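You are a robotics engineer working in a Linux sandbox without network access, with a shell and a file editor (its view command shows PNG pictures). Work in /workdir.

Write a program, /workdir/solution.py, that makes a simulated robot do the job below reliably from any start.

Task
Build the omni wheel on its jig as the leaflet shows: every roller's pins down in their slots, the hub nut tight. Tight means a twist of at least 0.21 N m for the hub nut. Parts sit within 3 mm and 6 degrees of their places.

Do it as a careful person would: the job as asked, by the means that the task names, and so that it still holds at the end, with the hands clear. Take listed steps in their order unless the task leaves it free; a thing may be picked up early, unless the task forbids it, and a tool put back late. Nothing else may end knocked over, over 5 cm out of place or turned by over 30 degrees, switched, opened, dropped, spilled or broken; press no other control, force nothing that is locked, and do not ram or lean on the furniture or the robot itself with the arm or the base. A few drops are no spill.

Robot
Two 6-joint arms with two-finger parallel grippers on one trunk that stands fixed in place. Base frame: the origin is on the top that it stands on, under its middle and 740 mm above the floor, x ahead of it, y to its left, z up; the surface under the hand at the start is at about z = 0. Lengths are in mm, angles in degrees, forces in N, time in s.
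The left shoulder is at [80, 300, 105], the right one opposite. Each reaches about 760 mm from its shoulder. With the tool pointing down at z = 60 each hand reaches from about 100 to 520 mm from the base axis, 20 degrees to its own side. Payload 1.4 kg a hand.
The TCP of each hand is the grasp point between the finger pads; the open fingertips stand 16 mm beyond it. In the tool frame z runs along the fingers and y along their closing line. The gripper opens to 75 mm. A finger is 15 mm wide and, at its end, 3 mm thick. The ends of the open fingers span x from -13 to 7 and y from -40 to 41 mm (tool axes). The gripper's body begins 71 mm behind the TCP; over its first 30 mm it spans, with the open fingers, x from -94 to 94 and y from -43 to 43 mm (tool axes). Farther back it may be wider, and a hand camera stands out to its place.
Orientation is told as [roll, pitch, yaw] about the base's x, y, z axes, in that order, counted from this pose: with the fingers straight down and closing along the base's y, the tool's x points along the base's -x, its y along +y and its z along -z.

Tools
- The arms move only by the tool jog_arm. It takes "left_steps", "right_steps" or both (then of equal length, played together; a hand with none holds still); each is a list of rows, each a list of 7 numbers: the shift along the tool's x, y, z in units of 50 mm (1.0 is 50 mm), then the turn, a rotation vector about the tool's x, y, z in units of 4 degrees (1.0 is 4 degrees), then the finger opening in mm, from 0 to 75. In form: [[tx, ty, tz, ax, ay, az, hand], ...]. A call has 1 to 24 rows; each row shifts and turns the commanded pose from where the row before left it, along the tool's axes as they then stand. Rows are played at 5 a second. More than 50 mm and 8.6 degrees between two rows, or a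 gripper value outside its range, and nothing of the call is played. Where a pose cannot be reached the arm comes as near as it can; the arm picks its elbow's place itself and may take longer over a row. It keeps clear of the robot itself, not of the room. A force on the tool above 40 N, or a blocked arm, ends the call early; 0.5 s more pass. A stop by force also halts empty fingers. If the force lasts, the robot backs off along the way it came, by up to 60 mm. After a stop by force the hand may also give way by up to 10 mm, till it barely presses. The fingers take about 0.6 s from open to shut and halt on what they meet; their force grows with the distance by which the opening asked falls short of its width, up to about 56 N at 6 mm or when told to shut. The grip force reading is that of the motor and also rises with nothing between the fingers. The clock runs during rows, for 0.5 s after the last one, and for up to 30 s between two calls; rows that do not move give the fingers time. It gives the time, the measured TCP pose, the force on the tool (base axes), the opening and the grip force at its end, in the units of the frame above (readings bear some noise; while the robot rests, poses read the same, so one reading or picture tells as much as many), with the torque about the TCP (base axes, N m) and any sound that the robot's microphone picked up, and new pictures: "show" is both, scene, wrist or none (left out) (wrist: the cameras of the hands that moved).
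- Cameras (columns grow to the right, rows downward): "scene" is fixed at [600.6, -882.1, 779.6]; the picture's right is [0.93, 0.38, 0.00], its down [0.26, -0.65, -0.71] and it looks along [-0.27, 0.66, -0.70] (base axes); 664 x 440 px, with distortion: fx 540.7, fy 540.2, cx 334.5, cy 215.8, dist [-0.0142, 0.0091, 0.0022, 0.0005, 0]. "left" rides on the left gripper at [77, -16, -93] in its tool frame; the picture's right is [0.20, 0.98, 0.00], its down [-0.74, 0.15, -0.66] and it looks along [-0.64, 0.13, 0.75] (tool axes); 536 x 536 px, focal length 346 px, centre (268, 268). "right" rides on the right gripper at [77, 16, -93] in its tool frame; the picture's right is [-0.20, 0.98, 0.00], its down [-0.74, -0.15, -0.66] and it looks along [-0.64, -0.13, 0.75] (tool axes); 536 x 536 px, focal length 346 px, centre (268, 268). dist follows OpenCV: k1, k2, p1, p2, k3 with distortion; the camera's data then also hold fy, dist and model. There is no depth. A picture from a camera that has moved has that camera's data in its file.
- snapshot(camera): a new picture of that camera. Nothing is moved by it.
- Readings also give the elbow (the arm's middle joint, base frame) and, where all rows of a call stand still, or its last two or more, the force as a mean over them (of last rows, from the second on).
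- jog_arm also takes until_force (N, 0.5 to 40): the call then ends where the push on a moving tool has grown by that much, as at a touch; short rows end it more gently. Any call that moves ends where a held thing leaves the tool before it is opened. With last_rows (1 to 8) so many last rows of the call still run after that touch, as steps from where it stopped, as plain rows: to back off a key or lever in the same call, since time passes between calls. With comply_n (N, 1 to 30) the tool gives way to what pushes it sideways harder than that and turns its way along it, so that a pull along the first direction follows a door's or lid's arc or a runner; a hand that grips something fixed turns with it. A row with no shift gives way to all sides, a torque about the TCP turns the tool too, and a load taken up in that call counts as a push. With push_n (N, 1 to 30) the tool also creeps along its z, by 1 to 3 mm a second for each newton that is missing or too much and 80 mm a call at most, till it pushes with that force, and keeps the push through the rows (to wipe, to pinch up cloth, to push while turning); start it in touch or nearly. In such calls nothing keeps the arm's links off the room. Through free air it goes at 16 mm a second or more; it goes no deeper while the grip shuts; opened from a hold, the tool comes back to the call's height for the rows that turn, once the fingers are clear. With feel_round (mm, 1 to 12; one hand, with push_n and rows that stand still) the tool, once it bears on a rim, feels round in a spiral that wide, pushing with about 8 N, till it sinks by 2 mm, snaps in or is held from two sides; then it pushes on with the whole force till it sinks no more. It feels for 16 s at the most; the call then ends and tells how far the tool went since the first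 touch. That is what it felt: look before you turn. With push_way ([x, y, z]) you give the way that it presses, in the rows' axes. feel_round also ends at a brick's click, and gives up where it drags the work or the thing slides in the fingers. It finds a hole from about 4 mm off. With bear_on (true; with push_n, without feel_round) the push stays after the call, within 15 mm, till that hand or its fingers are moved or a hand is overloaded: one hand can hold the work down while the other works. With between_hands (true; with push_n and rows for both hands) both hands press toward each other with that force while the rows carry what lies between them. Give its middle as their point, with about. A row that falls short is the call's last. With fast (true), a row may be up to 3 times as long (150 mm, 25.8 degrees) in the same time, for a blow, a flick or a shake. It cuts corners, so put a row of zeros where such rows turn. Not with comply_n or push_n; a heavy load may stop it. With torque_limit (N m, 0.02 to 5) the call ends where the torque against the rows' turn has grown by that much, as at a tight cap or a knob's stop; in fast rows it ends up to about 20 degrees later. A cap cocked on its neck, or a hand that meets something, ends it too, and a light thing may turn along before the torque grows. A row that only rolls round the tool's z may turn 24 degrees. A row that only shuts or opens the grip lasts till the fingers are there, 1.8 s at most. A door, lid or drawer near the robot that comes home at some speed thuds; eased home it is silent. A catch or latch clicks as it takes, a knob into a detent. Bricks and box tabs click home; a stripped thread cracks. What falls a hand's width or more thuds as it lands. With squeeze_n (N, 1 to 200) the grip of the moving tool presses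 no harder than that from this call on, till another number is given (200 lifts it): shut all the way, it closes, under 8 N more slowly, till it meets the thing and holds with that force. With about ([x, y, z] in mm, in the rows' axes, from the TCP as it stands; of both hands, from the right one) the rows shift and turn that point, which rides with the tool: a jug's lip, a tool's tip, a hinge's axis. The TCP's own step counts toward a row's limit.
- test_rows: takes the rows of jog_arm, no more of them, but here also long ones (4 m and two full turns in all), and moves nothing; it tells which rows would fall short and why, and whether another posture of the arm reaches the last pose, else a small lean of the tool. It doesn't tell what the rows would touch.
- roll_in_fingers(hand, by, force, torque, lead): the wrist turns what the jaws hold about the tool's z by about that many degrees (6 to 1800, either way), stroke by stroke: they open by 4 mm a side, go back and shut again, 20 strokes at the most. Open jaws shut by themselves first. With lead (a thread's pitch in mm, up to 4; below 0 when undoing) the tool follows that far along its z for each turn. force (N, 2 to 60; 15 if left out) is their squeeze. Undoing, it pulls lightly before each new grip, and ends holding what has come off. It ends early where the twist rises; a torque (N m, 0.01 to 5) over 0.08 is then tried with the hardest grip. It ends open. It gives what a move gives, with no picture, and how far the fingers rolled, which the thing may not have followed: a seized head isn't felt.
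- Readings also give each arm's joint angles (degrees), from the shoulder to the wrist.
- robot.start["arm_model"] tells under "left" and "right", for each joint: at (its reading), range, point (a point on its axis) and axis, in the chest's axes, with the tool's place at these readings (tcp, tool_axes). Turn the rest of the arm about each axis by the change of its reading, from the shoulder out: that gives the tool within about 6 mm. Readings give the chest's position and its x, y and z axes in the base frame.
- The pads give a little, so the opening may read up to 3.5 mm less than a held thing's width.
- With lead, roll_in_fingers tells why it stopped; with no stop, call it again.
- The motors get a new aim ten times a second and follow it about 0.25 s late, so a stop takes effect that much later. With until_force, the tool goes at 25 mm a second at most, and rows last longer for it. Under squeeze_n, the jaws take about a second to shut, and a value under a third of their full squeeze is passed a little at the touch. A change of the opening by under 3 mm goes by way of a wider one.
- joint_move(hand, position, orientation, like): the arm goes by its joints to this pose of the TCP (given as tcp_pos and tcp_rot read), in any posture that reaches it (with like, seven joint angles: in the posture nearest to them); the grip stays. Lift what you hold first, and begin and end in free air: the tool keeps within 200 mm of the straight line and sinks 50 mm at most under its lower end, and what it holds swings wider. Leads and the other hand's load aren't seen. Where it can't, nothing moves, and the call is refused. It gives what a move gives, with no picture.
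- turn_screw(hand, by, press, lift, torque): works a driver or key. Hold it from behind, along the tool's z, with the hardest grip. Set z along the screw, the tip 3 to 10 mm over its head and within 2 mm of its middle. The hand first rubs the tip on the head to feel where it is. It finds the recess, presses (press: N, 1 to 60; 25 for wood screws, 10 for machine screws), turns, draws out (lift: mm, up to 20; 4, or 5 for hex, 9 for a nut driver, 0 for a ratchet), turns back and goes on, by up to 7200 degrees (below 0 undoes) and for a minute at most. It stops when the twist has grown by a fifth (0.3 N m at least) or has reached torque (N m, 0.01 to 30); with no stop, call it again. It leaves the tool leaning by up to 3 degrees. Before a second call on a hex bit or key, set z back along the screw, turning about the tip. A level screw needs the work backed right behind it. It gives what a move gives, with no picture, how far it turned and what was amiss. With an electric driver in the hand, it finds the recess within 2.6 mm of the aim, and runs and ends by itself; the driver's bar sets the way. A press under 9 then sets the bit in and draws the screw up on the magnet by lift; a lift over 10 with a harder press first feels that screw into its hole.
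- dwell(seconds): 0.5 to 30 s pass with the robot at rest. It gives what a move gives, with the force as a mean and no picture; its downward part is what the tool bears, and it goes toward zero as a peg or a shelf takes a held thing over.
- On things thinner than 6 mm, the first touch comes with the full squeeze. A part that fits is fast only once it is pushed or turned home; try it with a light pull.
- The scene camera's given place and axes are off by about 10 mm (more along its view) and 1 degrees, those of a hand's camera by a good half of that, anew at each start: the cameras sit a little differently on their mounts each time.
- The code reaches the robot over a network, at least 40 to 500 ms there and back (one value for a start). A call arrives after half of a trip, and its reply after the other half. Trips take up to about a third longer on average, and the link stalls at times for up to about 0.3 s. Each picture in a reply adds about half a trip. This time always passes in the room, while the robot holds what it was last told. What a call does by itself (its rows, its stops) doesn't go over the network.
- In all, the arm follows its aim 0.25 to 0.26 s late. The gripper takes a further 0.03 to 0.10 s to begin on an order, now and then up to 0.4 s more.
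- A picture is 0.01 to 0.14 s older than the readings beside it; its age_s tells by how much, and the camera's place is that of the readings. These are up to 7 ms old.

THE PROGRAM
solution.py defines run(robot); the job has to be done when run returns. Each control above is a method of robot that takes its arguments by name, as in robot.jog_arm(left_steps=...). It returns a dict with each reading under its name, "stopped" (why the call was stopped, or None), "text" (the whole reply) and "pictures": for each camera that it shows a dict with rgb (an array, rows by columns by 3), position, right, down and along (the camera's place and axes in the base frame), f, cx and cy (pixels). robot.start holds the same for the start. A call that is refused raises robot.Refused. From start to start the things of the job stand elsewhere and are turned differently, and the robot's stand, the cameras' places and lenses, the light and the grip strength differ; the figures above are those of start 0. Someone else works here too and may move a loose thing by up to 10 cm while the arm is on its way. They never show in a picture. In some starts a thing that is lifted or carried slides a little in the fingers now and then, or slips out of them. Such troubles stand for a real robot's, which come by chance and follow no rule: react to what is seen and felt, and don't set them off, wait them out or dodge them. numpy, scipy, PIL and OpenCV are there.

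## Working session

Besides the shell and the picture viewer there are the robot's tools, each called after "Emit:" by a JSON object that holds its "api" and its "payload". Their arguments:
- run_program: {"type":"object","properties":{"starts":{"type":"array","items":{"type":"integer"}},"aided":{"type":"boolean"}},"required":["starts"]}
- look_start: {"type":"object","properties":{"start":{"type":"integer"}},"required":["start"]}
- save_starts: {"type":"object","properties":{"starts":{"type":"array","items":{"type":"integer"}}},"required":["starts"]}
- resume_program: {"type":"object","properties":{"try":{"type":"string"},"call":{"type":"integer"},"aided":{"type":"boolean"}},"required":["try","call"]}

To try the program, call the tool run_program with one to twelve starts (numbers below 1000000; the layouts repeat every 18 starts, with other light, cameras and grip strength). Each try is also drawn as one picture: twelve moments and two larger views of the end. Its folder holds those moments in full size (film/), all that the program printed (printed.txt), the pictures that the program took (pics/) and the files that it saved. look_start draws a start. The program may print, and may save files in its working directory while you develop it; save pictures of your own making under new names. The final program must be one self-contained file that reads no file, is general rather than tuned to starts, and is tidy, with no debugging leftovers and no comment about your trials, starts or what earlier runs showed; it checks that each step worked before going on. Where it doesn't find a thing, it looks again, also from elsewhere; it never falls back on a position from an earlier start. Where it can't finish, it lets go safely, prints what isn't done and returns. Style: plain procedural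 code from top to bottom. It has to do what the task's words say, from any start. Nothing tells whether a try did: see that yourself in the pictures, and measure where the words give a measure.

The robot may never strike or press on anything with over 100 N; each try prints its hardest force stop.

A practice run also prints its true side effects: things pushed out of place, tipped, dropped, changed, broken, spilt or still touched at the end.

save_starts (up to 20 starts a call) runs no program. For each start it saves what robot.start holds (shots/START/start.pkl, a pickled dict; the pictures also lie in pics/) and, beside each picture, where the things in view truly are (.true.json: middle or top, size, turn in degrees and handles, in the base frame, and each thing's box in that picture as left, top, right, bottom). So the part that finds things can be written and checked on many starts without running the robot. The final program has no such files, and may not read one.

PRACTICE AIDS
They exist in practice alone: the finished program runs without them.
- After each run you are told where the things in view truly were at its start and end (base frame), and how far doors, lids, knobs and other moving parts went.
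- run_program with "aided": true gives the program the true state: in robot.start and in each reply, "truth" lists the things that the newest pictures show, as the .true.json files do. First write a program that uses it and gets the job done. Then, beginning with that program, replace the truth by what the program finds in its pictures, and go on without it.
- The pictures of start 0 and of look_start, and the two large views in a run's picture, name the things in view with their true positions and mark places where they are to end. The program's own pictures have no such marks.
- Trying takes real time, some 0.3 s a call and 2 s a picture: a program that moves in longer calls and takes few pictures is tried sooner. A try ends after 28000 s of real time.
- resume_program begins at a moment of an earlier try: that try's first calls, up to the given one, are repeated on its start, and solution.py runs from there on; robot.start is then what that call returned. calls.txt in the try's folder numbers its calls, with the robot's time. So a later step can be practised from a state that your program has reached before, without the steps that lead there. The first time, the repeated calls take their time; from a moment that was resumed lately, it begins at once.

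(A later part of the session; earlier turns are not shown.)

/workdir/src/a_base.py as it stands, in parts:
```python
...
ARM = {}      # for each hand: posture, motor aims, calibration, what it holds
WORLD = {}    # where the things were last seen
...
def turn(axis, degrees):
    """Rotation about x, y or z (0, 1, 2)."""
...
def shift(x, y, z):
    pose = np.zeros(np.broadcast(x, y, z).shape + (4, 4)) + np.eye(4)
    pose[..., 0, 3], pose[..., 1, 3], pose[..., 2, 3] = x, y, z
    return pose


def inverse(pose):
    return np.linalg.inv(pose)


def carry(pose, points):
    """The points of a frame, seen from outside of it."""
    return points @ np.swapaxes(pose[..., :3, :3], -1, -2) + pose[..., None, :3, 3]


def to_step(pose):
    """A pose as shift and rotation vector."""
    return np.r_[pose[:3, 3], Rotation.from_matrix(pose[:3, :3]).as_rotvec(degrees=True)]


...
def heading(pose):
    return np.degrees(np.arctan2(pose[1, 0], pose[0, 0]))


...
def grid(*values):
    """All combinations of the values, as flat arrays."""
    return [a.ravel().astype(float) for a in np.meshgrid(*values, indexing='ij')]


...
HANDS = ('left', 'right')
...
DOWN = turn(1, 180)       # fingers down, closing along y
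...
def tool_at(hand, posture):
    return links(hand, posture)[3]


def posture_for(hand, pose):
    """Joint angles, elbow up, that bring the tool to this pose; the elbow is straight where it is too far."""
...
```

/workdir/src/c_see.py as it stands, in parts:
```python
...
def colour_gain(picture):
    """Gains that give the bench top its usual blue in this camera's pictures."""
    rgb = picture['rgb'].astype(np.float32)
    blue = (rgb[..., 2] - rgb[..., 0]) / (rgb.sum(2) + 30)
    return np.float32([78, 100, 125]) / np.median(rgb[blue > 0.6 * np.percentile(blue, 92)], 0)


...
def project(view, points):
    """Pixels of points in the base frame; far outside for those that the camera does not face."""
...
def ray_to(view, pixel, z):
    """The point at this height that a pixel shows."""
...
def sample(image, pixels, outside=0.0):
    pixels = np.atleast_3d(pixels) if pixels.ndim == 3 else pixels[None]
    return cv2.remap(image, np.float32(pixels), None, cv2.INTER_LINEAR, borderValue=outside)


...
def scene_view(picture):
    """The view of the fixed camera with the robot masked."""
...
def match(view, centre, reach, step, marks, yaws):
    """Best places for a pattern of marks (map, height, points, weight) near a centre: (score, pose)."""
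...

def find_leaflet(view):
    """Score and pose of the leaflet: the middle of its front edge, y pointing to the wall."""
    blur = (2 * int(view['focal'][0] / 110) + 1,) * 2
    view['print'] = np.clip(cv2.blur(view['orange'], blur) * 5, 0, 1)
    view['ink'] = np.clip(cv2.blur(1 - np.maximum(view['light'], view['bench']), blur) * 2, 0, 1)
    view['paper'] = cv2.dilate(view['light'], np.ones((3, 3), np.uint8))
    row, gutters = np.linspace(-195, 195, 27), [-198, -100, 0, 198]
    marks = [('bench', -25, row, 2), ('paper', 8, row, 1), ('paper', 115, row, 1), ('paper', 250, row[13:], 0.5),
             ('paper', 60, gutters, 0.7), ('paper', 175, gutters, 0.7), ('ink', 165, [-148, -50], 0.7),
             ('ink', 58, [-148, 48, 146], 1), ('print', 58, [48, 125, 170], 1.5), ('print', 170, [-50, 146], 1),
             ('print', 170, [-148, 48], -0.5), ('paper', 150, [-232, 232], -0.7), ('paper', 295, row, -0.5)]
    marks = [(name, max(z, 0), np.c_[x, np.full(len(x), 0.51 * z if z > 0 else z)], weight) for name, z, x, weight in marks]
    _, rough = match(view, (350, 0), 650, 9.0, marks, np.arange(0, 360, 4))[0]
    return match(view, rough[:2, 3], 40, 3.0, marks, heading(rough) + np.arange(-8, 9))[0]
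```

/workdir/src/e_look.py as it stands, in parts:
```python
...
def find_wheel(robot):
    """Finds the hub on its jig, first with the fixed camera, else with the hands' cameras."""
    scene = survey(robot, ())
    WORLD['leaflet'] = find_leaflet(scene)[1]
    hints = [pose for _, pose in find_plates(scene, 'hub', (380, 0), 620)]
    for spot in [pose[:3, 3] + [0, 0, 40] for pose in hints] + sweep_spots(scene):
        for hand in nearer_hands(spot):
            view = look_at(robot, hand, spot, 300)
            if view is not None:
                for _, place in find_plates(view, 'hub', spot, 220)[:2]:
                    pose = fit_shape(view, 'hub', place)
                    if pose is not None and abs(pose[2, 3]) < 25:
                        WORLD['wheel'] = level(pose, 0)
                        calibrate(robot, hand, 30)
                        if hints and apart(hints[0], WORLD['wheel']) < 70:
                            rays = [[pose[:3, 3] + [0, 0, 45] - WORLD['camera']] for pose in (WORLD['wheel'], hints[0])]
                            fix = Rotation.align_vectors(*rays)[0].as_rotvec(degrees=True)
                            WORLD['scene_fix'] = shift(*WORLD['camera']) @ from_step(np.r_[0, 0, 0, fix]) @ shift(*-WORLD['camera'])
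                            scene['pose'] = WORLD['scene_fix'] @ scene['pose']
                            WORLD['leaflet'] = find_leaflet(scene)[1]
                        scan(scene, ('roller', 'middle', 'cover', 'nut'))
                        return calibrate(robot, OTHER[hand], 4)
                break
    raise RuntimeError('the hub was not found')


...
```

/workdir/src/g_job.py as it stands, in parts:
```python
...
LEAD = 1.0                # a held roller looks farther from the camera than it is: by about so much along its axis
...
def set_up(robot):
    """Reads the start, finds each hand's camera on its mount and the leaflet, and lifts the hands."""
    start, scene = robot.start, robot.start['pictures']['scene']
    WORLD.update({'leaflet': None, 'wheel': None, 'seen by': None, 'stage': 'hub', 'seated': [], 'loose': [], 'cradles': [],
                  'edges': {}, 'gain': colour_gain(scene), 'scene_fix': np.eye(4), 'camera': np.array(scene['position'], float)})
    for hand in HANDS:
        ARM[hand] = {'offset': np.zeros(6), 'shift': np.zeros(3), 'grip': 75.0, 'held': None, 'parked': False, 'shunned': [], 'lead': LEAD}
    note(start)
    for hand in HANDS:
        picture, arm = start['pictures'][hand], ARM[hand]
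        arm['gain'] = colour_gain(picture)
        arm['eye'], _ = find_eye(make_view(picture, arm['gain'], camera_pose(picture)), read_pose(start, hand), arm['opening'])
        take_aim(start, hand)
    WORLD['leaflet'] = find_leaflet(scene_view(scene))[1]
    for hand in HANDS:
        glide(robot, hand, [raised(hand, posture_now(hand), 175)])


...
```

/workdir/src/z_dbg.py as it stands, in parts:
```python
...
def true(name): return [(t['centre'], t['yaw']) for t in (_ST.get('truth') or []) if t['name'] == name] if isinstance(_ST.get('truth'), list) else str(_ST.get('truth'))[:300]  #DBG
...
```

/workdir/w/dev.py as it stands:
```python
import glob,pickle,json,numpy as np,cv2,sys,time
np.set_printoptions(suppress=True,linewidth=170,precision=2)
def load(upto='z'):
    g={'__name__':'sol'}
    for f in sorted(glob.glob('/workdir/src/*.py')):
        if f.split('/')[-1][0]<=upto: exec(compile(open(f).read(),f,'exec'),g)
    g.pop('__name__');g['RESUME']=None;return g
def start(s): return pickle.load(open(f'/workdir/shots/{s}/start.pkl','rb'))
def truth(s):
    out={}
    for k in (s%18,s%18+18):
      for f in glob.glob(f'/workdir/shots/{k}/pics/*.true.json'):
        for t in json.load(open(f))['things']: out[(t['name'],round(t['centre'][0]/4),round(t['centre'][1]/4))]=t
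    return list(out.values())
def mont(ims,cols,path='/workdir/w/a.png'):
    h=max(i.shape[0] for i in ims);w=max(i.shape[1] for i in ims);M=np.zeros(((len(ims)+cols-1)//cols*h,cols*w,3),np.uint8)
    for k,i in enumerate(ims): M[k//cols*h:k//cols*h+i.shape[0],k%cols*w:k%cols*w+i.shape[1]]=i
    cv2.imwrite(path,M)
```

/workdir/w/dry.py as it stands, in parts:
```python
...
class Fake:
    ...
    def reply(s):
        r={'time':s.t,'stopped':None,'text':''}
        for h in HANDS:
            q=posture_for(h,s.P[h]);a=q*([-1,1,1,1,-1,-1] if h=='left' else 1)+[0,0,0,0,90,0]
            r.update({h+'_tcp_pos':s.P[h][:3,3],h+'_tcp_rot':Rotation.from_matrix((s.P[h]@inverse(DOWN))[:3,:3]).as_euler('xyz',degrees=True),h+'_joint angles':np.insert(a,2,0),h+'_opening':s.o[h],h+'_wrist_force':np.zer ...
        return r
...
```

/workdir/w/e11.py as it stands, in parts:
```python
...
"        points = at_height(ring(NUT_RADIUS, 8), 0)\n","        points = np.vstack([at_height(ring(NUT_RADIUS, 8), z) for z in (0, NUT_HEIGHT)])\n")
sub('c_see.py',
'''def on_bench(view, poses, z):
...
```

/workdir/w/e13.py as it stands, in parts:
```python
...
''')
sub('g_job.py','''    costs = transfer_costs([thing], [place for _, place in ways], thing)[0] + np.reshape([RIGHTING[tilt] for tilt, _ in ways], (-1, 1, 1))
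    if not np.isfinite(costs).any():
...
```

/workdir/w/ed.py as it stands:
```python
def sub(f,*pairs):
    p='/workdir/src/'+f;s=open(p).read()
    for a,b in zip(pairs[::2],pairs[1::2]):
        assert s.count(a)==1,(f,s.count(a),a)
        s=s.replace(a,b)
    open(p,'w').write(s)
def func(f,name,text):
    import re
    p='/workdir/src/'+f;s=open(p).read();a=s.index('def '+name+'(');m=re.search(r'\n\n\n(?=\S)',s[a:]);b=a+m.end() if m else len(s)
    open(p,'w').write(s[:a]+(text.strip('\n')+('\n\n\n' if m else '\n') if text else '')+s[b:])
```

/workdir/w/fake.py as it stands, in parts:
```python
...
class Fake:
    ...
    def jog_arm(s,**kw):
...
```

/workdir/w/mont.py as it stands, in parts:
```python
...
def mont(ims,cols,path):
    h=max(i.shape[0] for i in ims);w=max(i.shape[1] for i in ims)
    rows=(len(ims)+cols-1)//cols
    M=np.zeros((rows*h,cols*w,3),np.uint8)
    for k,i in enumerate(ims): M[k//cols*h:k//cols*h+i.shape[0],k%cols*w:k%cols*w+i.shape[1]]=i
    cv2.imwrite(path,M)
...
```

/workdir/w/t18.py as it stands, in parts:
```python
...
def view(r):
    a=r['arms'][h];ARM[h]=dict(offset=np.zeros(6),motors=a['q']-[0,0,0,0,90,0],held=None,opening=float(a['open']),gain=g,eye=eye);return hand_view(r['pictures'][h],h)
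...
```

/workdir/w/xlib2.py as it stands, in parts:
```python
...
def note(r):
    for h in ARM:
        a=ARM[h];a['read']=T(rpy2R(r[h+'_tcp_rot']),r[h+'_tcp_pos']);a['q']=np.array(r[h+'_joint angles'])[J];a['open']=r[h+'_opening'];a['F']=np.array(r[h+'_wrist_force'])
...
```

```bash
cd /workdir/w; nproc; cat > lf.py <<'EOF'
from dev import *
import os;os.chdir('/tmp')
globals().update(g:=load());g['log']=lambda *a:None
STARTS=sorted(int(x) for x in os.listdir('/workdir/shots'))
TR={}
for s in STARTS:
    for f in glob.glob(f'/workdir/shots/{s}/pics/*.true.json'):
        for t in json.load(open(f))['things']: TR.setdefault(s%18,{}).setdefault(t['name'],{})[tuple(t['centre'])]=t
def init(s):
    st=start(s);scene=st['pictures']['scene'];WORLD.clear();ARM.clear()
    WORLD.update({'leaflet': None, 'wheel': None, 'seen by': None, 'stage': 'hub', 'seated': [], 'loose': [], 'cradles': [],
                  'edges': {}, 'gain': colour_gain(scene), 'scene_fix': np.eye(4), 'camera': np.array(scene['position'], float)})
    for hand in HANDS: ARM[hand] = {'offset': np.zeros(6), 'shift': np.zeros(3), 'grip': 75.0, 'held': None, 'parked': False, 'shunned': [], 'lead': LEAD}
    note(st);return st
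def true_leaflet(s):
    t=list(TR[s%18]['leaflet'].values())[0]
    return shift(*t['centre'][:2],0)@turn(2,t['yaw'])
EOF
cat > t67.py <<'EOF'
from lf import *
from multiprocessing import Pool
for k in range(18):
    L=list(TR[k].get('leaflet',{}).values());h=list(TR[k]['wheel hub'].values())[0]
    if L: print(k,len(L),L[0]['centre'],L[0]['yaw'],L[0]['size'],'hub',h['centre'],h['yaw'],'leaflet in hub frame',to_step(inverse(shift(*h['centre'][:2],0)@turn(2,h['yaw']))@true_leaflet(k))[[0,1,5]])
    else: print(k,'none')
def one(s):
    st=init(s);sc,P=find_leaflet(scene_view(st['pictures']['scene']))
    return s,sc,(to_step(inverse(true_leaflet(s))@P)[[0,1,5]] if 'leaflet' in TR[s%18] else to_step(P)[[0,1,5]])
R=Pool(os.cpu_count()).map(one,STARTS)
m=np.median([r[2] for r in R],0);print(m)
for s,sc,e in sorted(R,key=lambda r:r[1]):
    if np.abs((e-m)/[25,25,5]).max()>1 or sc<0.35: print(s,s%18,f'{sc:.2f}',e-m)
print(np.percentile([r[1] for r in R],[0,5,10,25,50]))
EOF
time python3 t67.py
```

```text
2
0 none
1 1 [621.0, -227.0, 133.0] -90.0 [420.0, 193.0, 265.0] hub [340.0, -199.0, 72.0] -90.0 leaflet in hub frame [ 28.0 281.0   0.0]
2 none
3 1 [636.0, -58.0, 133.0] -140.0 [420.0, 193.0, 265.0] hub [383.0, 114.0, 72.0] -135.0 leaflet in hub frame [-57.3 300.5  -5.0]
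4 1 [541.0, -153.0, 133.0] -131.0 [420.0, 193.0, 265.0] hub [383.0, 114.0, 72.0] -135.0 leaflet in hub frame [ 77.1 300.5   4.0]
5 1 [355.0, -348.0, 133.0] -173.0 [420.0, 193.0, 265.0] hub [401.0, -40.0, 72.0] 180.0 leaflet in hub frame [ 46.0 308.0   7.0]
6 1 [579.0, 47.0, 133.0] -45.0 [420.0, 193.0, 265.0] hub [381.0, -183.0, 72.0] -45.0 leaflet in hub frame [-22.6 302.6   0.0]
7 1 [526.0, -152.0, 133.0] -134.0 [420.0, 193.0, 265.0] hub [383.0, 114.0, 72.0] -135.0 leaflet in hub frame [ 87.0 289.2   1.0]
8 1 [625.0, -1.0, 133.0] -43.0 [420.0, 193.0, 265.0] hub [381.0, -183.0, 72.0] -45.0 leaflet in hub frame [ 43.8 301.2   2.0]
9 1 [578.0, 6.0, 133.0] -47.0 [420.0, 193.0, 265.0] hub [345.0, -147.0, 72.0] -45.0 leaflet in hub frame [ 56.6 272.9  -2.0]
10 1 [569.0, -120.0, 133.0] -139.0 [420.0, 193.0, 265.0] hub [383.0, 114.0, 72.0] -135.0 leaflet in hub frame [ 33.9 297.0  -4.0]
11 1 [628.0, 63.0, 133.0] -41.0 [420.0, 193.0, 265.0] hub [381.0, -112.0, 72.0] -45.0 leaflet in hub frame [ 50.9 298.4   4.0]
12 1 [560.0, 116.0, 133.0] -50.0 [420.0, 193.0, 265.0] hub [416.0, -147.0, 72.0] -45.0 leaflet in hub frame [-84.1 287.8  -5.0]
13 1 [602.0, 100.0, 133.0] -42.0 [420.0, 193.0, 265.0] hub [416.0, -147.0, 72.0] -45.0 leaflet in hub frame [-43.1 306.2   3.0]
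14 none
15 1 [400.0, 355.0, 133.0] -3.0 [420.0, 193.0, 265.0] hub [399.0, 40.0, 72.0] 0.0 leaflet in hub frame [  1.0 315.0  -3.0]
16 1 [662.0, 54.0, 133.0] -44.0 [420.0, 193.0, 265.0] hub [416.0, -147.0, 72.0] -45.0 leaflet in hub frame [ 31.8 316.1   1.0]
17 1 [557.0, -73.0, 133.0] -138.0 [420.0, 193.0, 265.0] hub [383.0, 185.0, 72.0] -135.0 leaflet in hub frame [ 59.4 305.5  -3.0]
[  4.1 -88.5  -1.0]
1059 15 0.38 [206.1 167.6  86.0]
1067 5 0.39 [52.0 12.1  6.0]
93 3 0.42 [119.5  14.9 -61.0]
5 5 0.43 [  0.7 -11.8   8.0]
1049 5 0.43 [65.1 -4.6  2.0]
15 15 0.46 [-7.5  0.2  8.0]
1149 15 0.46 [208.1 128.7  80.0]
1095 15 0.48 [37.9 -6.4  9.0]
1121 5 0.49 [ -4.8 -32.3  -0.0]
1013 5 0.55 [-25.7  -5.5  -4.0]
1131 15 0.56 [  6.2 -32.1  -0.0]
1041 15 0.58 [ 21.5 -37.3   1.0]
1008 0 0.60 [534.9 151.5 -51.0]
1099 1 0.65 [-3.1 21.5  6.0]
18 0 0.66 [507.9 106.5 -39.0]
1009 1 0.67 [ -6.1 -32.5   4.0]
1078 16 0.68 [ 23.2 -47.7   5.0]
1092 12 0.68 [-25.0  27.8   2.0]
1152 0 0.68 [495.9 103.5 -39.0]
1034 8 0.69 [-38.4  16.8   3.0]
1110 12 0.70 [  0.1 -40.3   1.0]
1000 10 0.72 [-25.6  31.7  -4.0]
1032 6 0.73 [ 20.0 -51.5  -0.0]
1062 0 0.74 [507.9 109.5 -41.0]
34 16 0.74 [9.2 1.3 6.0]
1044 0 0.74 [510.9 187.5 -39.0]
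1020 12 0.74 [ 37.8 -32.7  -1.0]
1128 12 0.75 [ 9.1 26.5 -2.0]
1115 17 0.75 [-37.1  16.0   1.0]
1004 14 0.75 [570.9 -34.5 -44.0]
0 0 0.76 [549.9  91.5 -41.0]
1154 2 0.77 [ 528.9  133.5 -133.0]
27 9 0.77 [-28.8   4.9  -3.0]
1064 2 0.78 [ 525.9  106.5 -131.0]
1100 2 0.78 [ 516.9  112.5 -133.0]
1112 14 0.78 [561.9 -58.5 -45.0]
1042 16 0.78 [ 19.4 -26.5  -0.0]
1111 13 0.78 [-34.8  15.1  -1.0]
1028 2 0.79 [ 504.9  100.5 -134.0]
1116 0 0.80 [534.9 133.5 -39.0]
1158 6 0.80 [-39.4  -4.8  -1.0]
1096 16 0.80 [  2.4 -26.2   2.0]
1035 9 0.81 [-0.7 -9.0  6.0]
1097 17 0.81 [-45.8  19.8   2.0]
1108 10 0.81 [-34.3   3.5   0.0]
1046 2 0.81 [ 489.9  100.5 -134.0]
1070 8 0.81 [  2.2 -35.5  -3.0]
1038 12 0.81 [27.9  6.9  2.0]
1040 14 0.82 [558.9 -22.5 -47.0]
1107 9 0.82 [ 10.6 -27.7   2.0]
1076 14 0.82 [543.9 -64.5 -47.0]
1105 7 0.83 [-22.0  35.1   2.0]
32 14 0.83 [558.9 -55.5 -47.0]
26 8 0.83 [ 2.5 34.5  2.0]
14 14 0.83 [555.9 -55.5 -46.0]
6 6 0.84 [-33.1  22.8  -4.0]
1072 10 0.84 [ 32.9 -15.2   2.0]
1012 4 0.84 [-38.0   8.7   2.0]
4 4 0.84 [-45.9  17.7   2.0]
1033 7 0.84 [-39.8 -11.3   1.0]
10 10 0.84 [-28.3 -21.6   1.0]
1094 14 0.84 [561.9 -67.5 -45.0]
1037 11 0.85 [-38.4 -16.8  -2.0]
35 17 0.85 [-25.1 -11.0   2.0]
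25 7 0.85 [-43.6  10.0   2.0]
1129 13 0.85 [  2.6 -40.0   1.0]
1136 2 0.86 [ 486.9  112.5 -132.0]
1141 7 0.86 [-20.0  28.7   2.0]
1047 3 0.86 [-31.9  16.5   3.0]
7 7 0.86 [-26.8   1.2   3.0]
1058 14 0.86 [558.9 -73.5 -45.0]
1104 6 0.86 [-14.0 -26.0  -0.0]
1125 9 0.86 [ 13.1 -38.2  -0.0]
1083 3 0.86 [ 9.3 32.9  1.0]
1051 7 0.86 [-32.7  28.9   2.0]
1088 8 0.86 [  8.6 -33.6   1.0]
1155 3 0.87 [-29.6  -8.8   6.0]
1151 17 0.87 [-36.0  -5.2   1.0]
1118 2 0.87 [ 528.9  106.5 -132.0]
1079 17 0.87 [-21.3 -42.7   1.0]
1084 4 0.87 [-32.9  21.1   2.0]
2 2 0.87 [ 495.9  124.5 -135.0]
1130 14 0.87 [546.9 -82.5 -46.0]
1022 14 0.87 [576.9 -31.5 -49.0]
1025 17 0.87 [  2.6 -52.0  -0.0]
1123 7 0.88 [-66.7  25.3   2.0]
1148 14 0.88 [558.9 -58.5 -45.0]
1082 2 0.88 [ 483.9  112.5 -132.0]
1039 13 0.88 [-47.8  11.5  -3.0]
1048 4 0.88 [-25.6   3.5   5.0]
1015 7 0.89 [-43.8   1.5   1.0]
1010 2 0.89 [ 498.9  112.5 -134.0]
1126 10 0.89 [-13.8 -46.1  -2.0]
1138 4 0.89 [-58.9  14.4   4.0]
1114 16 0.90 [32.7  7.3 -0.0]
20 2 0.90 [ 522.9  115.5 -135.0]
1011 3 0.90 [-22.1 -46.5   2.0]
1080 0 0.91 [501.9 163.5 -41.0]
31 13 0.91 [ -3.8 -41.8  -0.0]
1060 16 0.92 [-13.0 -57.7  -0.0]
1056 12 0.92 [ 32.8 -24.7  -1.0]
1026 0 0.92 [501.9 157.5 -41.0]
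1134 0 0.92 [501.9 148.5 -42.0]
1098 0 0.93 [513.9 133.5 -42.0]
[0.4 0.5 0.6 0.7 0.8]
real	1m19.727s
user	2m31.902s
sys	0m1.494s
```

```bash
cd /workdir/w; cat >> lf.py <<'EOF'
for k,(c,y) in {0:((582,113),-42),2:((582,-36),-133)}.items(): TR[k]['leaflet']={0:{'centre':list(c),'yaw':y}}
TR[14]['leaflet']={0:{'centre':[625,-85],'yaw':-46}}
def front(s): return true_leaflet(s)@shift(0,-92,0)
EOF
cat > t68.py <<'EOF'
from lf import *
x,y=np.meshgrid(np.arange(-1000,1000,5.),np.arange(500,-900,-5.))
num=np.zeros(x.shape);den=np.zeros(x.shape)+1e-3;ims=[]
for s in STARTS:
    st=init(s);v=scene_view(st['pictures']['scene'])
    P=carry(front(s),np.dstack([x,y,0*x]).reshape(-1,3));px=project(v,P).reshape(*x.shape,2)
    ok=sample(np.float32(v['hidden']==0),px);b=sample(v['bench'],px)
    num+=ok*b;den+=ok
    if s in (93,1059,1149,1067): ims.append(st['pictures']['scene']['rgb'][...,::-1])
im=cv2.resize(np.uint8(np.dstack([num/den*255]*2+[np.where(den>3,num/den*255,120)])),None,fx=1.66,fy=1.57)
for yy in range(-800,500,100): cv2.line(im,(0,int((500-yy)/5*1.57)),(12 if yy else 664,int((500-yy)/5*1.57)),(0,255,0),1)
for xx in range(-900,1000,100): cv2.line(im,(int((xx+1000)/5*1.66),0),(int((xx+1000)/5*1.66),12 if xx else 440),(0,255,0),1)
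mont([im]+ims,3)
print((num/den)[:,[80,120,140,260,280,320]][40:110:4].round(2),y[40:110:4,0])
EOF
python3 t68.py
```

```text
[[0.0 0.0 0.0 0.0 0.0 0.1]
 [0.2 0.0 0.0 0.1 0.1 0.1]
 [0.4 0.2 0.1 0.2 0.2 0.2]
 [0.5 0.5 0.3 0.4 0.4 0.2]
 [0.5 0.6 0.5 0.7 0.6 0.4]
 [0.7 0.8 0.6 0.8 0.8 0.6]
 [0.8 0.8 0.7 0.8 0.9 0.6]
 [0.8 1.0 0.8 0.9 0.9 0.7]
 [0.9 1.0 0.8 0.9 1.0 0.8]
 [0.9 1.0 0.9 0.9 1.0 0.8]
 [0.9 1.0 0.9 1.0 1.0 0.8]
 [0.9 1.0 1.0 1.0 1.0 0.9]
 [0.9 1.0 1.0 1.0 1.0 0.9]
 [0.9 1.0 1.0 1.0 1.0 0.9]
 [0.9 1.0 1.0 1.0 1.0 0.8]
 [0.9 1.0 1.0 1.0 1.0 0.8]
 [0.9 1.0 0.9 1.0 1.0 0.8]
 [0.9 1.0 0.9 0.9 1.0 0.8]] [300.0 280.0 260.0 240.0 220.0 200.0 180.0 160.0 140.0 120.0 100.0  80.0  60.0  40.0  20.0   0.0 -20.0 -40.0]
```

View /workdir/w/a.png

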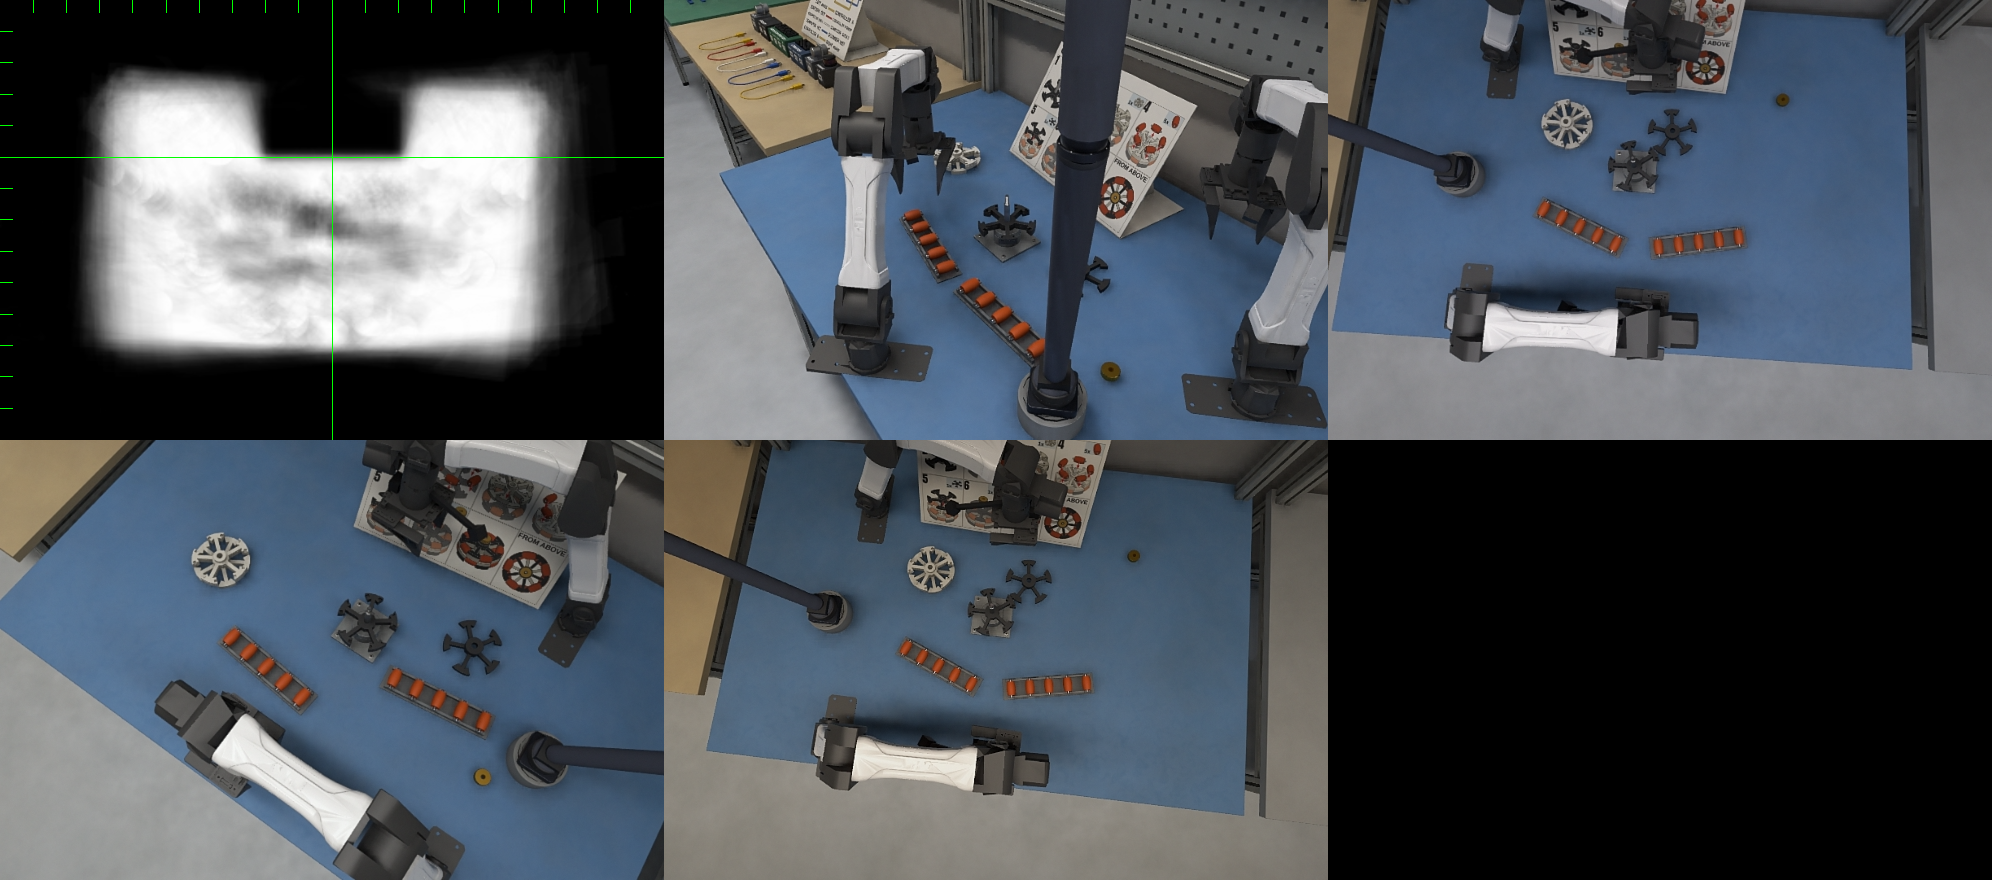

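```bash
cd /workdir/w; cat > e14.py <<'EOF'
from ed import *
func('c_see.py','find_leaflet','''
def find_leaflet(view):
    """Pose of the leaflet, from its print and the blue bench top about it: the middle of its front edge, y pointing to the wall."""
    blur = (2 * int(view['focal'][0] / 110) + 1,) * 2
    view['print'] = np.clip(cv2.blur(view['orange'], blur) * 5, 0, 1)
    view['ink'] = np.clip(cv2.blur(1 - np.maximum(view['light'], view['bench']), blur) * 2, 0, 1)
    view['paper'] = cv2.dilate(view['light'], np.ones((3, 3), np.uint8))
    row, gutters = np.linspace(-195, 195, 27), [-198, -100, 0, 198]
    marks = [('bench', -25, row, 2), ('bench', -8, row, 2), ('bench', 8, row, -2), ('bench', 15, [-228, 228], 1),
             ('paper', 8, row, 1), ('paper', 115, row, 1), ('paper', 250, row[13:], 0.5),
             ('paper', 60, gutters, 0.7), ('paper', 175, gutters, 0.7), ('ink', 165, [-148, -50], 0.7),
             ('ink', 58, [-148, 48, 146], 1), ('print', 58, [48, 125, 170], 1.5), ('print', 170, [-50, 146], 1),
             ('print', 170, [-148, 48], -0.5), ('paper', 150, [-232, 232], -0.7), ('paper', 295, row, -0.5)]
    marks = [(name, max(z, 0), np.c_[x, np.full(len(x), 0.51 * z if z > 0 else z)], weight) for name, z, x, weight in marks]
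    x, y = grid(np.arange(-900, 901, 18), np.arange(-790, 430, 18))
    top = (np.abs(x) < 600) & (y > -540) & (y < np.where(np.abs(x) > 260, 150, -30))
    beyond = (np.abs(x) > 800) | (y < -680) | (y > np.where(np.abs(x) > 180, 300, 20))
    bench = [('bench', 0, np.c_[x, y][top], 30), ('bench', 0, np.c_[x, y][beyond], -30)]
    _, rough = match(view, (350, 0), 650, 9.0, marks + bench, np.arange(0, 360, 4))[0]
    return match(view, rough[:2, 3], 40, 3.0, marks, heading(rough) + np.arange(-8, 9))[0][1]
''')
s=open('/workdir/src/e_look.py').read().replace('find_leaflet(scene)[1]','find_leaflet(scene)');open('/workdir/src/e_look.py','w').write(s)
sub('g_job.py','find_leaflet(scene_view(scene))[1]','find_leaflet(scene_view(scene))')
EOF
cp -r ../src src_bak_1345; python3 e14.py; cat > t67.py <<'EOF'
from lf import *
from multiprocessing import Pool
def one(s):
    st=init(s);t=time.process_time();v=scene_view(st['pictures']['scene']);P=find_leaflet(v);t=time.process_time()-t
    # take the camera's error out by the hub's true place in the picture
    T={t['name']:t for t in json.load(open(f'/workdir/shots/{s}/pics/000_scene.true.json'))['things']}
    Tall=json.load(open(f'/workdir/shots/{s}/pics/000_scene.true.json'))['things']
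    e=[ray_to(v,(np.array(t['box'][:2])+t['box'][2:])/2-.5,16)[:2]-t['centre'][:2] for t in Tall if t['name']=='roller']
    e=np.median(e,0) if e else np.zeros(2)
    return s,t,to_step(inverse(front(s))@shift(*-e,0)@P)[[0,1,5]]
R=Pool(os.cpu_count()).map(one,STARTS)
m=np.median([r[2] for r in R],0);print(m,np.mean([r[1] for r in R]))
for s,sc,e in R:
    if np.abs((e-m)/[20,20,4]).max()>1: print(s,s%18,e-m)
print(np.percentile(np.abs([r[2]-m for r in R]),[50,90,99],axis=0))
EOF
time python3 t67.py
```

```text
multiprocessing.pool.RemoteTraceback: 
"""
Traceback (most recent call last):
  File "/workdir/w/t67.py", line 8, in one
    e=[ray_to(v,(np.array(t['box'][:2])+t['box'][2:])/2-.5,16)[:2]-t['centre'][:2] for t in Tall if t['name']=='roller']
                          ~^^^^^^^
KeyError: 'box'
"""

The above exception was the direct cause of the following exception:

Traceback (most recent call last):
  File "/workdir/w/t67.py", line 11, in <module>
    R=Pool(os.cpu_count()).map(one,STARTS)
KeyError: 'box'

real	4m57.996s
user	9m0.636s
sys	0m9.832s
```

```bash
cd /workdir/w; sed -i "s/if t\['name'\]=='roller'\]/if t['name']=='roller' and 'box' in t]/" t67.py; sed -i 's/^from lf import \*/from lf import *\ncv2.setNumThreads(1)/' t67.py; time python3 t67.py
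```

```text
Still running in the background as job /tmp/bash_jobs.1000/3bb8381df316 (pid 5527).
```

```bash
cd /workdir; cat > solution.py <<'EOF'
def run(robot):
    print(robot.start['text'])
    def go(rows, **kw):
        r = robot.jog_arm(right_steps=rows, **kw)
        print(rows[0], len(rows), r['stopped'], [k for k in r if 'reach' in k], [r[k] for k in r if 'reach' in k], r['time'], r['right_tcp_pos'], r['right_joint angles'], r['right_wrist_force'])
        return r
    print(robot.test_rows(right_steps=[[-0.4, 0, 0, 0, 0, 0, 75]])['text'])
    print(robot.test_rows(right_steps=[[0.4, 0, 0, 0, 0, 0, 75]])['text'])
    r = go([[0, 0, 0, 0, 0, 0, 75]])
    print(r['text'])
    for k in range(3):
        for s in (0.1, -0.1):
            row = [0] * 6 + [75]; row[k] = s
            go([row] * 2)
EOF
```

```text
(no output)
```

Emit:
{"api": "resume_program", "payload": {"try": "024_start93", "call": 20}}

```text
start 93: the program ran to its end; ended at 42 s after 9 calls; force stops 0; side effects: none; picture: runs/033_start93/film.png
truly, at the start (base frame, mm): middle spoke plate middle [674.0, 277.0, 16.0], turned -129.0 degrees; cover plate middle [299.0, -38.0, 10.0], turned 24.0 degrees; roller middle [421.0, 325.0, 16.0], turned -145.0 degrees; roller middle [384.0, 298.0, 16.0], turned -145.0 degrees; roller middle [346.0, 272.0, 16.0], turned -145.0 degrees; roller middle [309.0, 245.0, 16.0], turned -145.0 degrees; roller middle [271.0, 219.0, 16.0], turned -145.0 degrees; roller middle [227.0, 163.0, 16.0], turned -133.0 degrees; roller middle [196.0, 129.0, 16.0], turned -133.0 degrees; roller middle [165.0, 96.0, 16.0], turned -133.0 degrees; roller middle [133.0, 62.0, 16.0], turned -133.0 degrees; roller middle [102.0, 28.0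, 16.0], turned -133.0 degrees; hub nut middle [77.0, -89.0, 8.0], turned -26.0 degrees; roller holder middle [346.0, 272.0, 9.0], turned -145.0 degrees; wheel hub middle [383.0, 114.0, 72.0], turned -135.0 degrees; roller holder middle [165.0, 96.0, 9.0], turned -133.0 degrees
truly, at the end (base frame, mm): middle spoke plate middle [674.0, 277.0, 16.0], turned -129.0 degrees; cover plate middle [299.0, -38.0, 10.0], turned 24.0 degrees; roller middle [421.0, 325.0, 16.0], turned -145.0 degrees; roller middle [384.0, 298.0, 16.0], turned -145.0 degrees; roller middle [346.0, 272.0, 16.0], turned -145.0 degrees; roller middle [309.0, 245.0, 16.0], turned -145.0 degrees; roller middle [271.0, 219.0, 16.0], turned -145.0 degrees; roller middle [227.0, 163.0, 16.0], turned -133.0 degrees; roller middle [196.0, 129.0, 16.0], turned -133.0 degrees; roller middle [165.0, 96.0, 16.0], turned -133.0 degrees; roller middle [133.0, 62.0, 16.0], turned -133.0 degrees; roller middle [102.0, 28.0, 16.0], turned -133.0 degrees; hub nut middle [77.0, -89.0, 8.0], turned -26.0 degrees; wheel hub middle [383.0, 114.0, 72.0], turned -135.0 degrees; roller holder middle [346.0, 272.0, 9.0], turned -145.0 degrees; roller holder middle [165.0, 96.0, 9.0], turned -133.0 degrees
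 [371.3, 80.3, 147.3]
left_tcp_rot: [8.1, -0.1, -122.0]
left_wrist_force: [0.0, -0.2, 0.2]
left_mean force: [0.44, 0.14, -0.09]
left_torque: [-0.01, -0.02, -0.02]
left_opening: 75.0
left_finger_force: 0.1
left_joint angles: [42.4, 18.2, 0.0, 78.9, 74.9, 91.4, -79.7]
left_elbow: [135.5, 230.1, 355.2]
right_tcp_pos: [256.0, -425.1, 195.8]
right_tcp_rot: [1.4, -0.4, -84.8]
right_wrist_force: [0.5, 0.4, 0.8]
right_mean force: [1.03, -0.31, 1.1]
right_torque: [0.01, 0.02, 0.0]
right_opening: 75.2
right_finger_force: 0.0
right_joint angles: [-40.7, -1.4, 0.0, 89.7, 90.5, 89.2, 44.1]
right_elbow: [71.0, -309.2, 368.4]
right joints allow a turn about the tool's z of: [0.0, 0.0]
chest position: [-0.0, -0.0, 105.0]
chest axes: [[1.0, 0.0, 0.0], [0.0, 1.0, 0.0], [0.0, 0.0, 1.0]]
hardest press of base, trunk or arm so far: 48 N
stops so far: 1
[0.1, 0, 0, 0, 0, 0, 75] 2 None ['right hand out of reach, approached as far as the arm can'] ['row 1 (row 1: joint 4 at its end (1 is at the shoulder); short by 6.0 mm and 0.0 degrees)'] 38.4 [256.0, -425.1, 195.8] [-40.7, -1.4, 0.0, 89.7, 90.5, 89.2, 44.1] [0.8, 0.0, 1.5]
[-0.1, 0, 0, 0, 0, 0, 75] 2 None ['right hand out of reach, approached as far as the arm can'] ['row 1 (row 1: joint 4 at its end (1 is at the shoulder); short by 6.0 mm and 0.0 degrees)'] 39.1 [256.0, -425.1, 195.8] [-40.7, -1.4, 0.0, 89.7, 90.5, 89.2, 44.1] [0.6, -1.1, 0.9]
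[0, 0.1, 0, 0, 0, 0, 75] 2 None ['right hand out of reach, approached as far as the arm can'] ['row 1 (row 1: joint 4 at its end (1 is at the shoulder); short by 6.0 mm and 0.0 degrees)'] 39.9 [256.0, -425.2, 195.8] [-40.7, -1.5, 0.0, 89.7, 90.4, 89.2, 44.1] [0.9, 0.4, 1.9]
[0, -0.1, 0, 0, 0, 0, 75] 2 None ['right hand out of reach, approached as far as the arm can'] ['row 1 (row 1: joint 4 at its end (1 is at the shoulder); short by 5.0 mm and 0.0 degrees)'] 40.7 [256.1, -425.2, 195.7] [-40.7, -1.5, 0.0, 89.7, 90.4, 89.2, 44.1] [1.0, 0.1, 1.1]
[0, 0, 0.1, 0, 0, 0, 75] 2 None ['right hand out of reach, approached as far as the arm can'] ['row 1 (row 1: joint 4 at its end (1 is at the shoulder); short by 6.0 mm and 0.0 degrees)'] 41.5 [256.1, -425.2, 195.7] [-40.7, -1.5, 0.0, 89.7, 90.4, 89.2, 44.1] [1.1, 0.1, -0.2]
[0, 0, -0.1, 0, 0, 0, 75] 2 None ['right hand out of reach, approached as far as the arm can'] ['row 1 (row 1: joint 4 at its end (1 is at the shoulder); short by 6.0 mm and 0.0 degrees)'] 42.2 [256.1, -425.3, 195.7] [-40.7, -1.5, 0.0, 89.7, 90.4, 89.2, 44.1] [1.3, -0.3, 0.9]
```

```bash
cd /workdir; cat /tmp/bash_jobs.1000/3bb8381df316/stdout; cat src/a_base.py > solution.py; cat >> solution.py <<'EOF'
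def run(robot):
    print([(j['range']) for j in (robot.start.get('arm_model') or {'right': {'joints': []}})['right'].get('joints', [])] if 'arm_model' in robot.start else '')
    r = robot.start
    def pose(reply, hand='right'):
        p = shift(*reply[hand + '_tcp_pos'])
        p[:3, :3] = Rotation.from_euler('xyz', reply[hand + '_tcp_rot'], degrees=True).as_matrix()
        return p @ DOWN
    for d in (3, 5, 8):
        q = posture_for('right', pose(r)); q2 = q - [0, 0, 0, d, 0, 0]
        row = (to_step(inverse(tool_at('right', q)) @ tool_at('right', q2)) / [50, 50, 50, 4, 4, 4]).tolist() + [75]
        r = robot.jog_arm(right_steps=[row])
        print(d, r['stopped'], [r[k] for k in r if 'reach' in k], r['time'], r['right_joint angles'])
        if r['right_joint angles'][4] < 88: return
    p = tool_at('right', q - [0, 3, 0, 6, 0, 0])
    try:
        r = robot.joint_move(hand='right', position=p[:3, 3].tolist(), orientation=Rotation.from_matrix((p @ DOWN)[:3, :3]).as_euler('xyz', degrees=True).tolist(), like=list(r['right_joint angles']))
        print(r['text'][:200], r['right_joint angles'])
    except robot.Refused as e:
        print('refused', e)
EOF
```

```text
[ 4.0 -4.5 -0.0] 5.75260150860714
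9 9 [-20.5   5.7  -1.0]
1008 0 [ -1.4  18.8 -10.0]
1020 12 [ 21.3 -14.9  -2.0]
1083 3 [-23.9  10.3   1.0]
1095 15 [17.0 -8.7  5.0]
[[ 5.2  3.4  1.0]
 [15.5  8.2  2.0]
 [20.5 16.1  4.0]]
```

Emit:
{"api": "resume_program", "payload": {"try": "024_start93", "call": 20}}

```text
start 93: the program ran to its end; ended at 40 s after 4 calls; force stops 0; side effects: none; picture: runs/034_start93/film.png
truly, at the start (base frame, mm): middle spoke plate middle [674.0, 277.0, 16.0], turned -129.0 degrees; cover plate middle [299.0, -38.0, 10.0], turned 24.0 degrees; roller middle [421.0, 325.0, 16.0], turned -145.0 degrees; roller middle [384.0, 298.0, 16.0], turned -145.0 degrees; roller middle [346.0, 272.0, 16.0], turned -145.0 degrees; roller middle [309.0, 245.0, 16.0], turned -145.0 degrees; roller middle [271.0, 219.0, 16.0], turned -145.0 degrees; roller middle [227.0, 163.0, 16.0], turned -133.0 degrees; roller middle [196.0, 129.0, 16.0], turned -133.0 degrees; roller middle [165.0, 96.0, 16.0], turned -133.0 degrees; roller middle [133.0, 62.0, 16.0], turned -133.0 degrees; roller middle [102.0, 28.0, 16.0], turned -133.0 degrees; hub nut middle [77.0, -89.0, 8.0], turned -26.0 degrees; roller holder middle [346.0, 272.0, 9.0], turned -145.0 degrees; wheel hub middle [383.0, 114.0, 72.0], turned -135.0 degrees; roller holder middle [165.0, 96.0, 9.0], turned -133.0 degrees
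truly, at the end (base frame, mm): middle spoke plate middle [674.0, 277.0, 16.0], turned -129.0 degrees; cover plate middle [299.0, -38.0, 10.0], turned 24.0 degrees; roller middle [421.0, 325.0, 16.0], turned -145.0 degrees; roller middle [384.0, 298.0, 16.0], turned -145.0 degrees; roller middle [346.0, 272.0, 16.0], turned -145.0 degrees; roller middle [309.0, 245.0, 16.0], turned -145.0 degrees; roller middle [271.0, 219.0, 16.0], turned -145.0 degrees; roller middle [227.0, 163.0, 16.0], turned -133.0 degrees; roller middle [196.0, 129.0, 16.0], turned -133.0 degrees; roller middle [165.0, 96.0, 16.0], turned -133.0 degrees; roller middle [133.0, 62.0, 16.0], turned -133.0 degrees; roller middle [102.0, 28.0, 16.0], turned -133.0 degrees; hub nut middle [77.0, -89.0, 8.0], turned -26.0 degrees; wheel hub middle [383.0, 114.0, 72.0], turned -135.0 degrees; roller holder middle [346.0, 272.0, 9.0], turned -145.0 degrees; roller holder middle [165.0, 96.0, 9.0], turned -133.0 degrees
[]
3 None ['row 1 (row 1: joint 4 at its end (1 is at the shoulder); short by 12.0 mm and 3.0 degrees)'] 37.5 [-40.7, -1.4, 0.0, 89.7, 90.5, 89.2, 44.1]
5 None ['row 1 (row 1: joint 4 at its end (1 is at the shoulder); short by 20.0 mm and 5.0 degrees)'] 38.3 [-40.7, -1.4, 0.0, 89.7, 90.5, 89.2, 44.1]
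8 None ['row 1 (row 1: joint 4 at its end (1 is at the shoulder); short by 36.0 mm and 8.0 degrees)'] 39.0 [-40.7, -1.4, 0.0, 89.7, 90.5, 89.2, 44.1]
time: 39.9
left_tcp_pos: [371.3, 80.3, 147.2]
left_tcp_rot: [8.1, -0.1, -122.0]
left_wrist_force: [-0.5, -0.2, -0.5]
left_torque: [0.0, -0.01, -0.02]
left_opening: 75.0
left_finger_force: 0.1
left_joi [-40.6, -2.9, 0.0, 90.4, 87.1, 89.5, 44.1]
```

```bash
cd /workdir/w; cat > t69.py <<'EOF'
from lf import *
ims=[]
for s in eval(sys.argv[1]):
    st=init(s);t=time.process_time();v=scene_view(st['pictures']['scene']);P=find_leaflet(v);print(time.process_time()-t)
    im=st['pictures']['scene']['rgb'][...,::-1].copy()
    for Q,c in ((P,(0,255,0)),(front(s),(0,0,255))):
        px=project(v,carry(Q,np.array([[-210,0,0],[210,0,0],[210,135,265],[-210,135,265.]])))
        cv2.polylines(im,[np.int32(px)],True,c,1)
        px=project(v,carry(Q,np.array([[x,160,0] for x in range(-700,701,100)],float)));cv2.polylines(im,[np.int32(px)],False,c,1)
    ims.append(im)
mont(ims,3)
EOF
python3 t69.py "[1008,1095,93,1059,1149,1067]"; grep -h STOP ../runs/0[12]*/log.txt | grep -v start93 | sed 's/.*STOP//' | sed 's/[0-9.]\+//g' | cut -c1-110 | sed 's/\[ *-\?.*\]$//' | sort | uniq -c | sort -rn | head -20
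```

```text
5.8321720390000005
5.60458677
5.722084732000001
5.933530116
5.776243740000002
5.642701678999998
    351  None 
     26  stopped in row  (right hand): the torque grew by the amount asked; the commanded pose is now the measured one
     16  stopped in row  (left hand): the torque grew by the amount asked; the commanded pose is now the measured one 
      8  stopped in row  (right hand): the held thing left the tool; the commanded pose is now the measured one []  [-
      6  stopped in row  (right hand): the held thing left the tool; the commanded pose is now the measured one []  [ 
      6  stopped in row  (left hand): the held thing left the tool; the commanded pose is now the measured one []  [  
      5  stopped in row  (right hand): the force on the tool passed its limit at  N (the readings are from after the s
      5  stopped in row  (left hand): the arm was blocked; the commanded pose is now the measured one 
      3  stopped in row  (right hand): the held thing left the tool; the commanded pose is now the measured one [] tim
      3  stopped in row  (left hand): the held thing left the tool; the commanded pose is now the measured one []  [- 
      1  stopped in row  (right hand): the arm was blocked (forearm on something outside); the commanded pose is now t
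```

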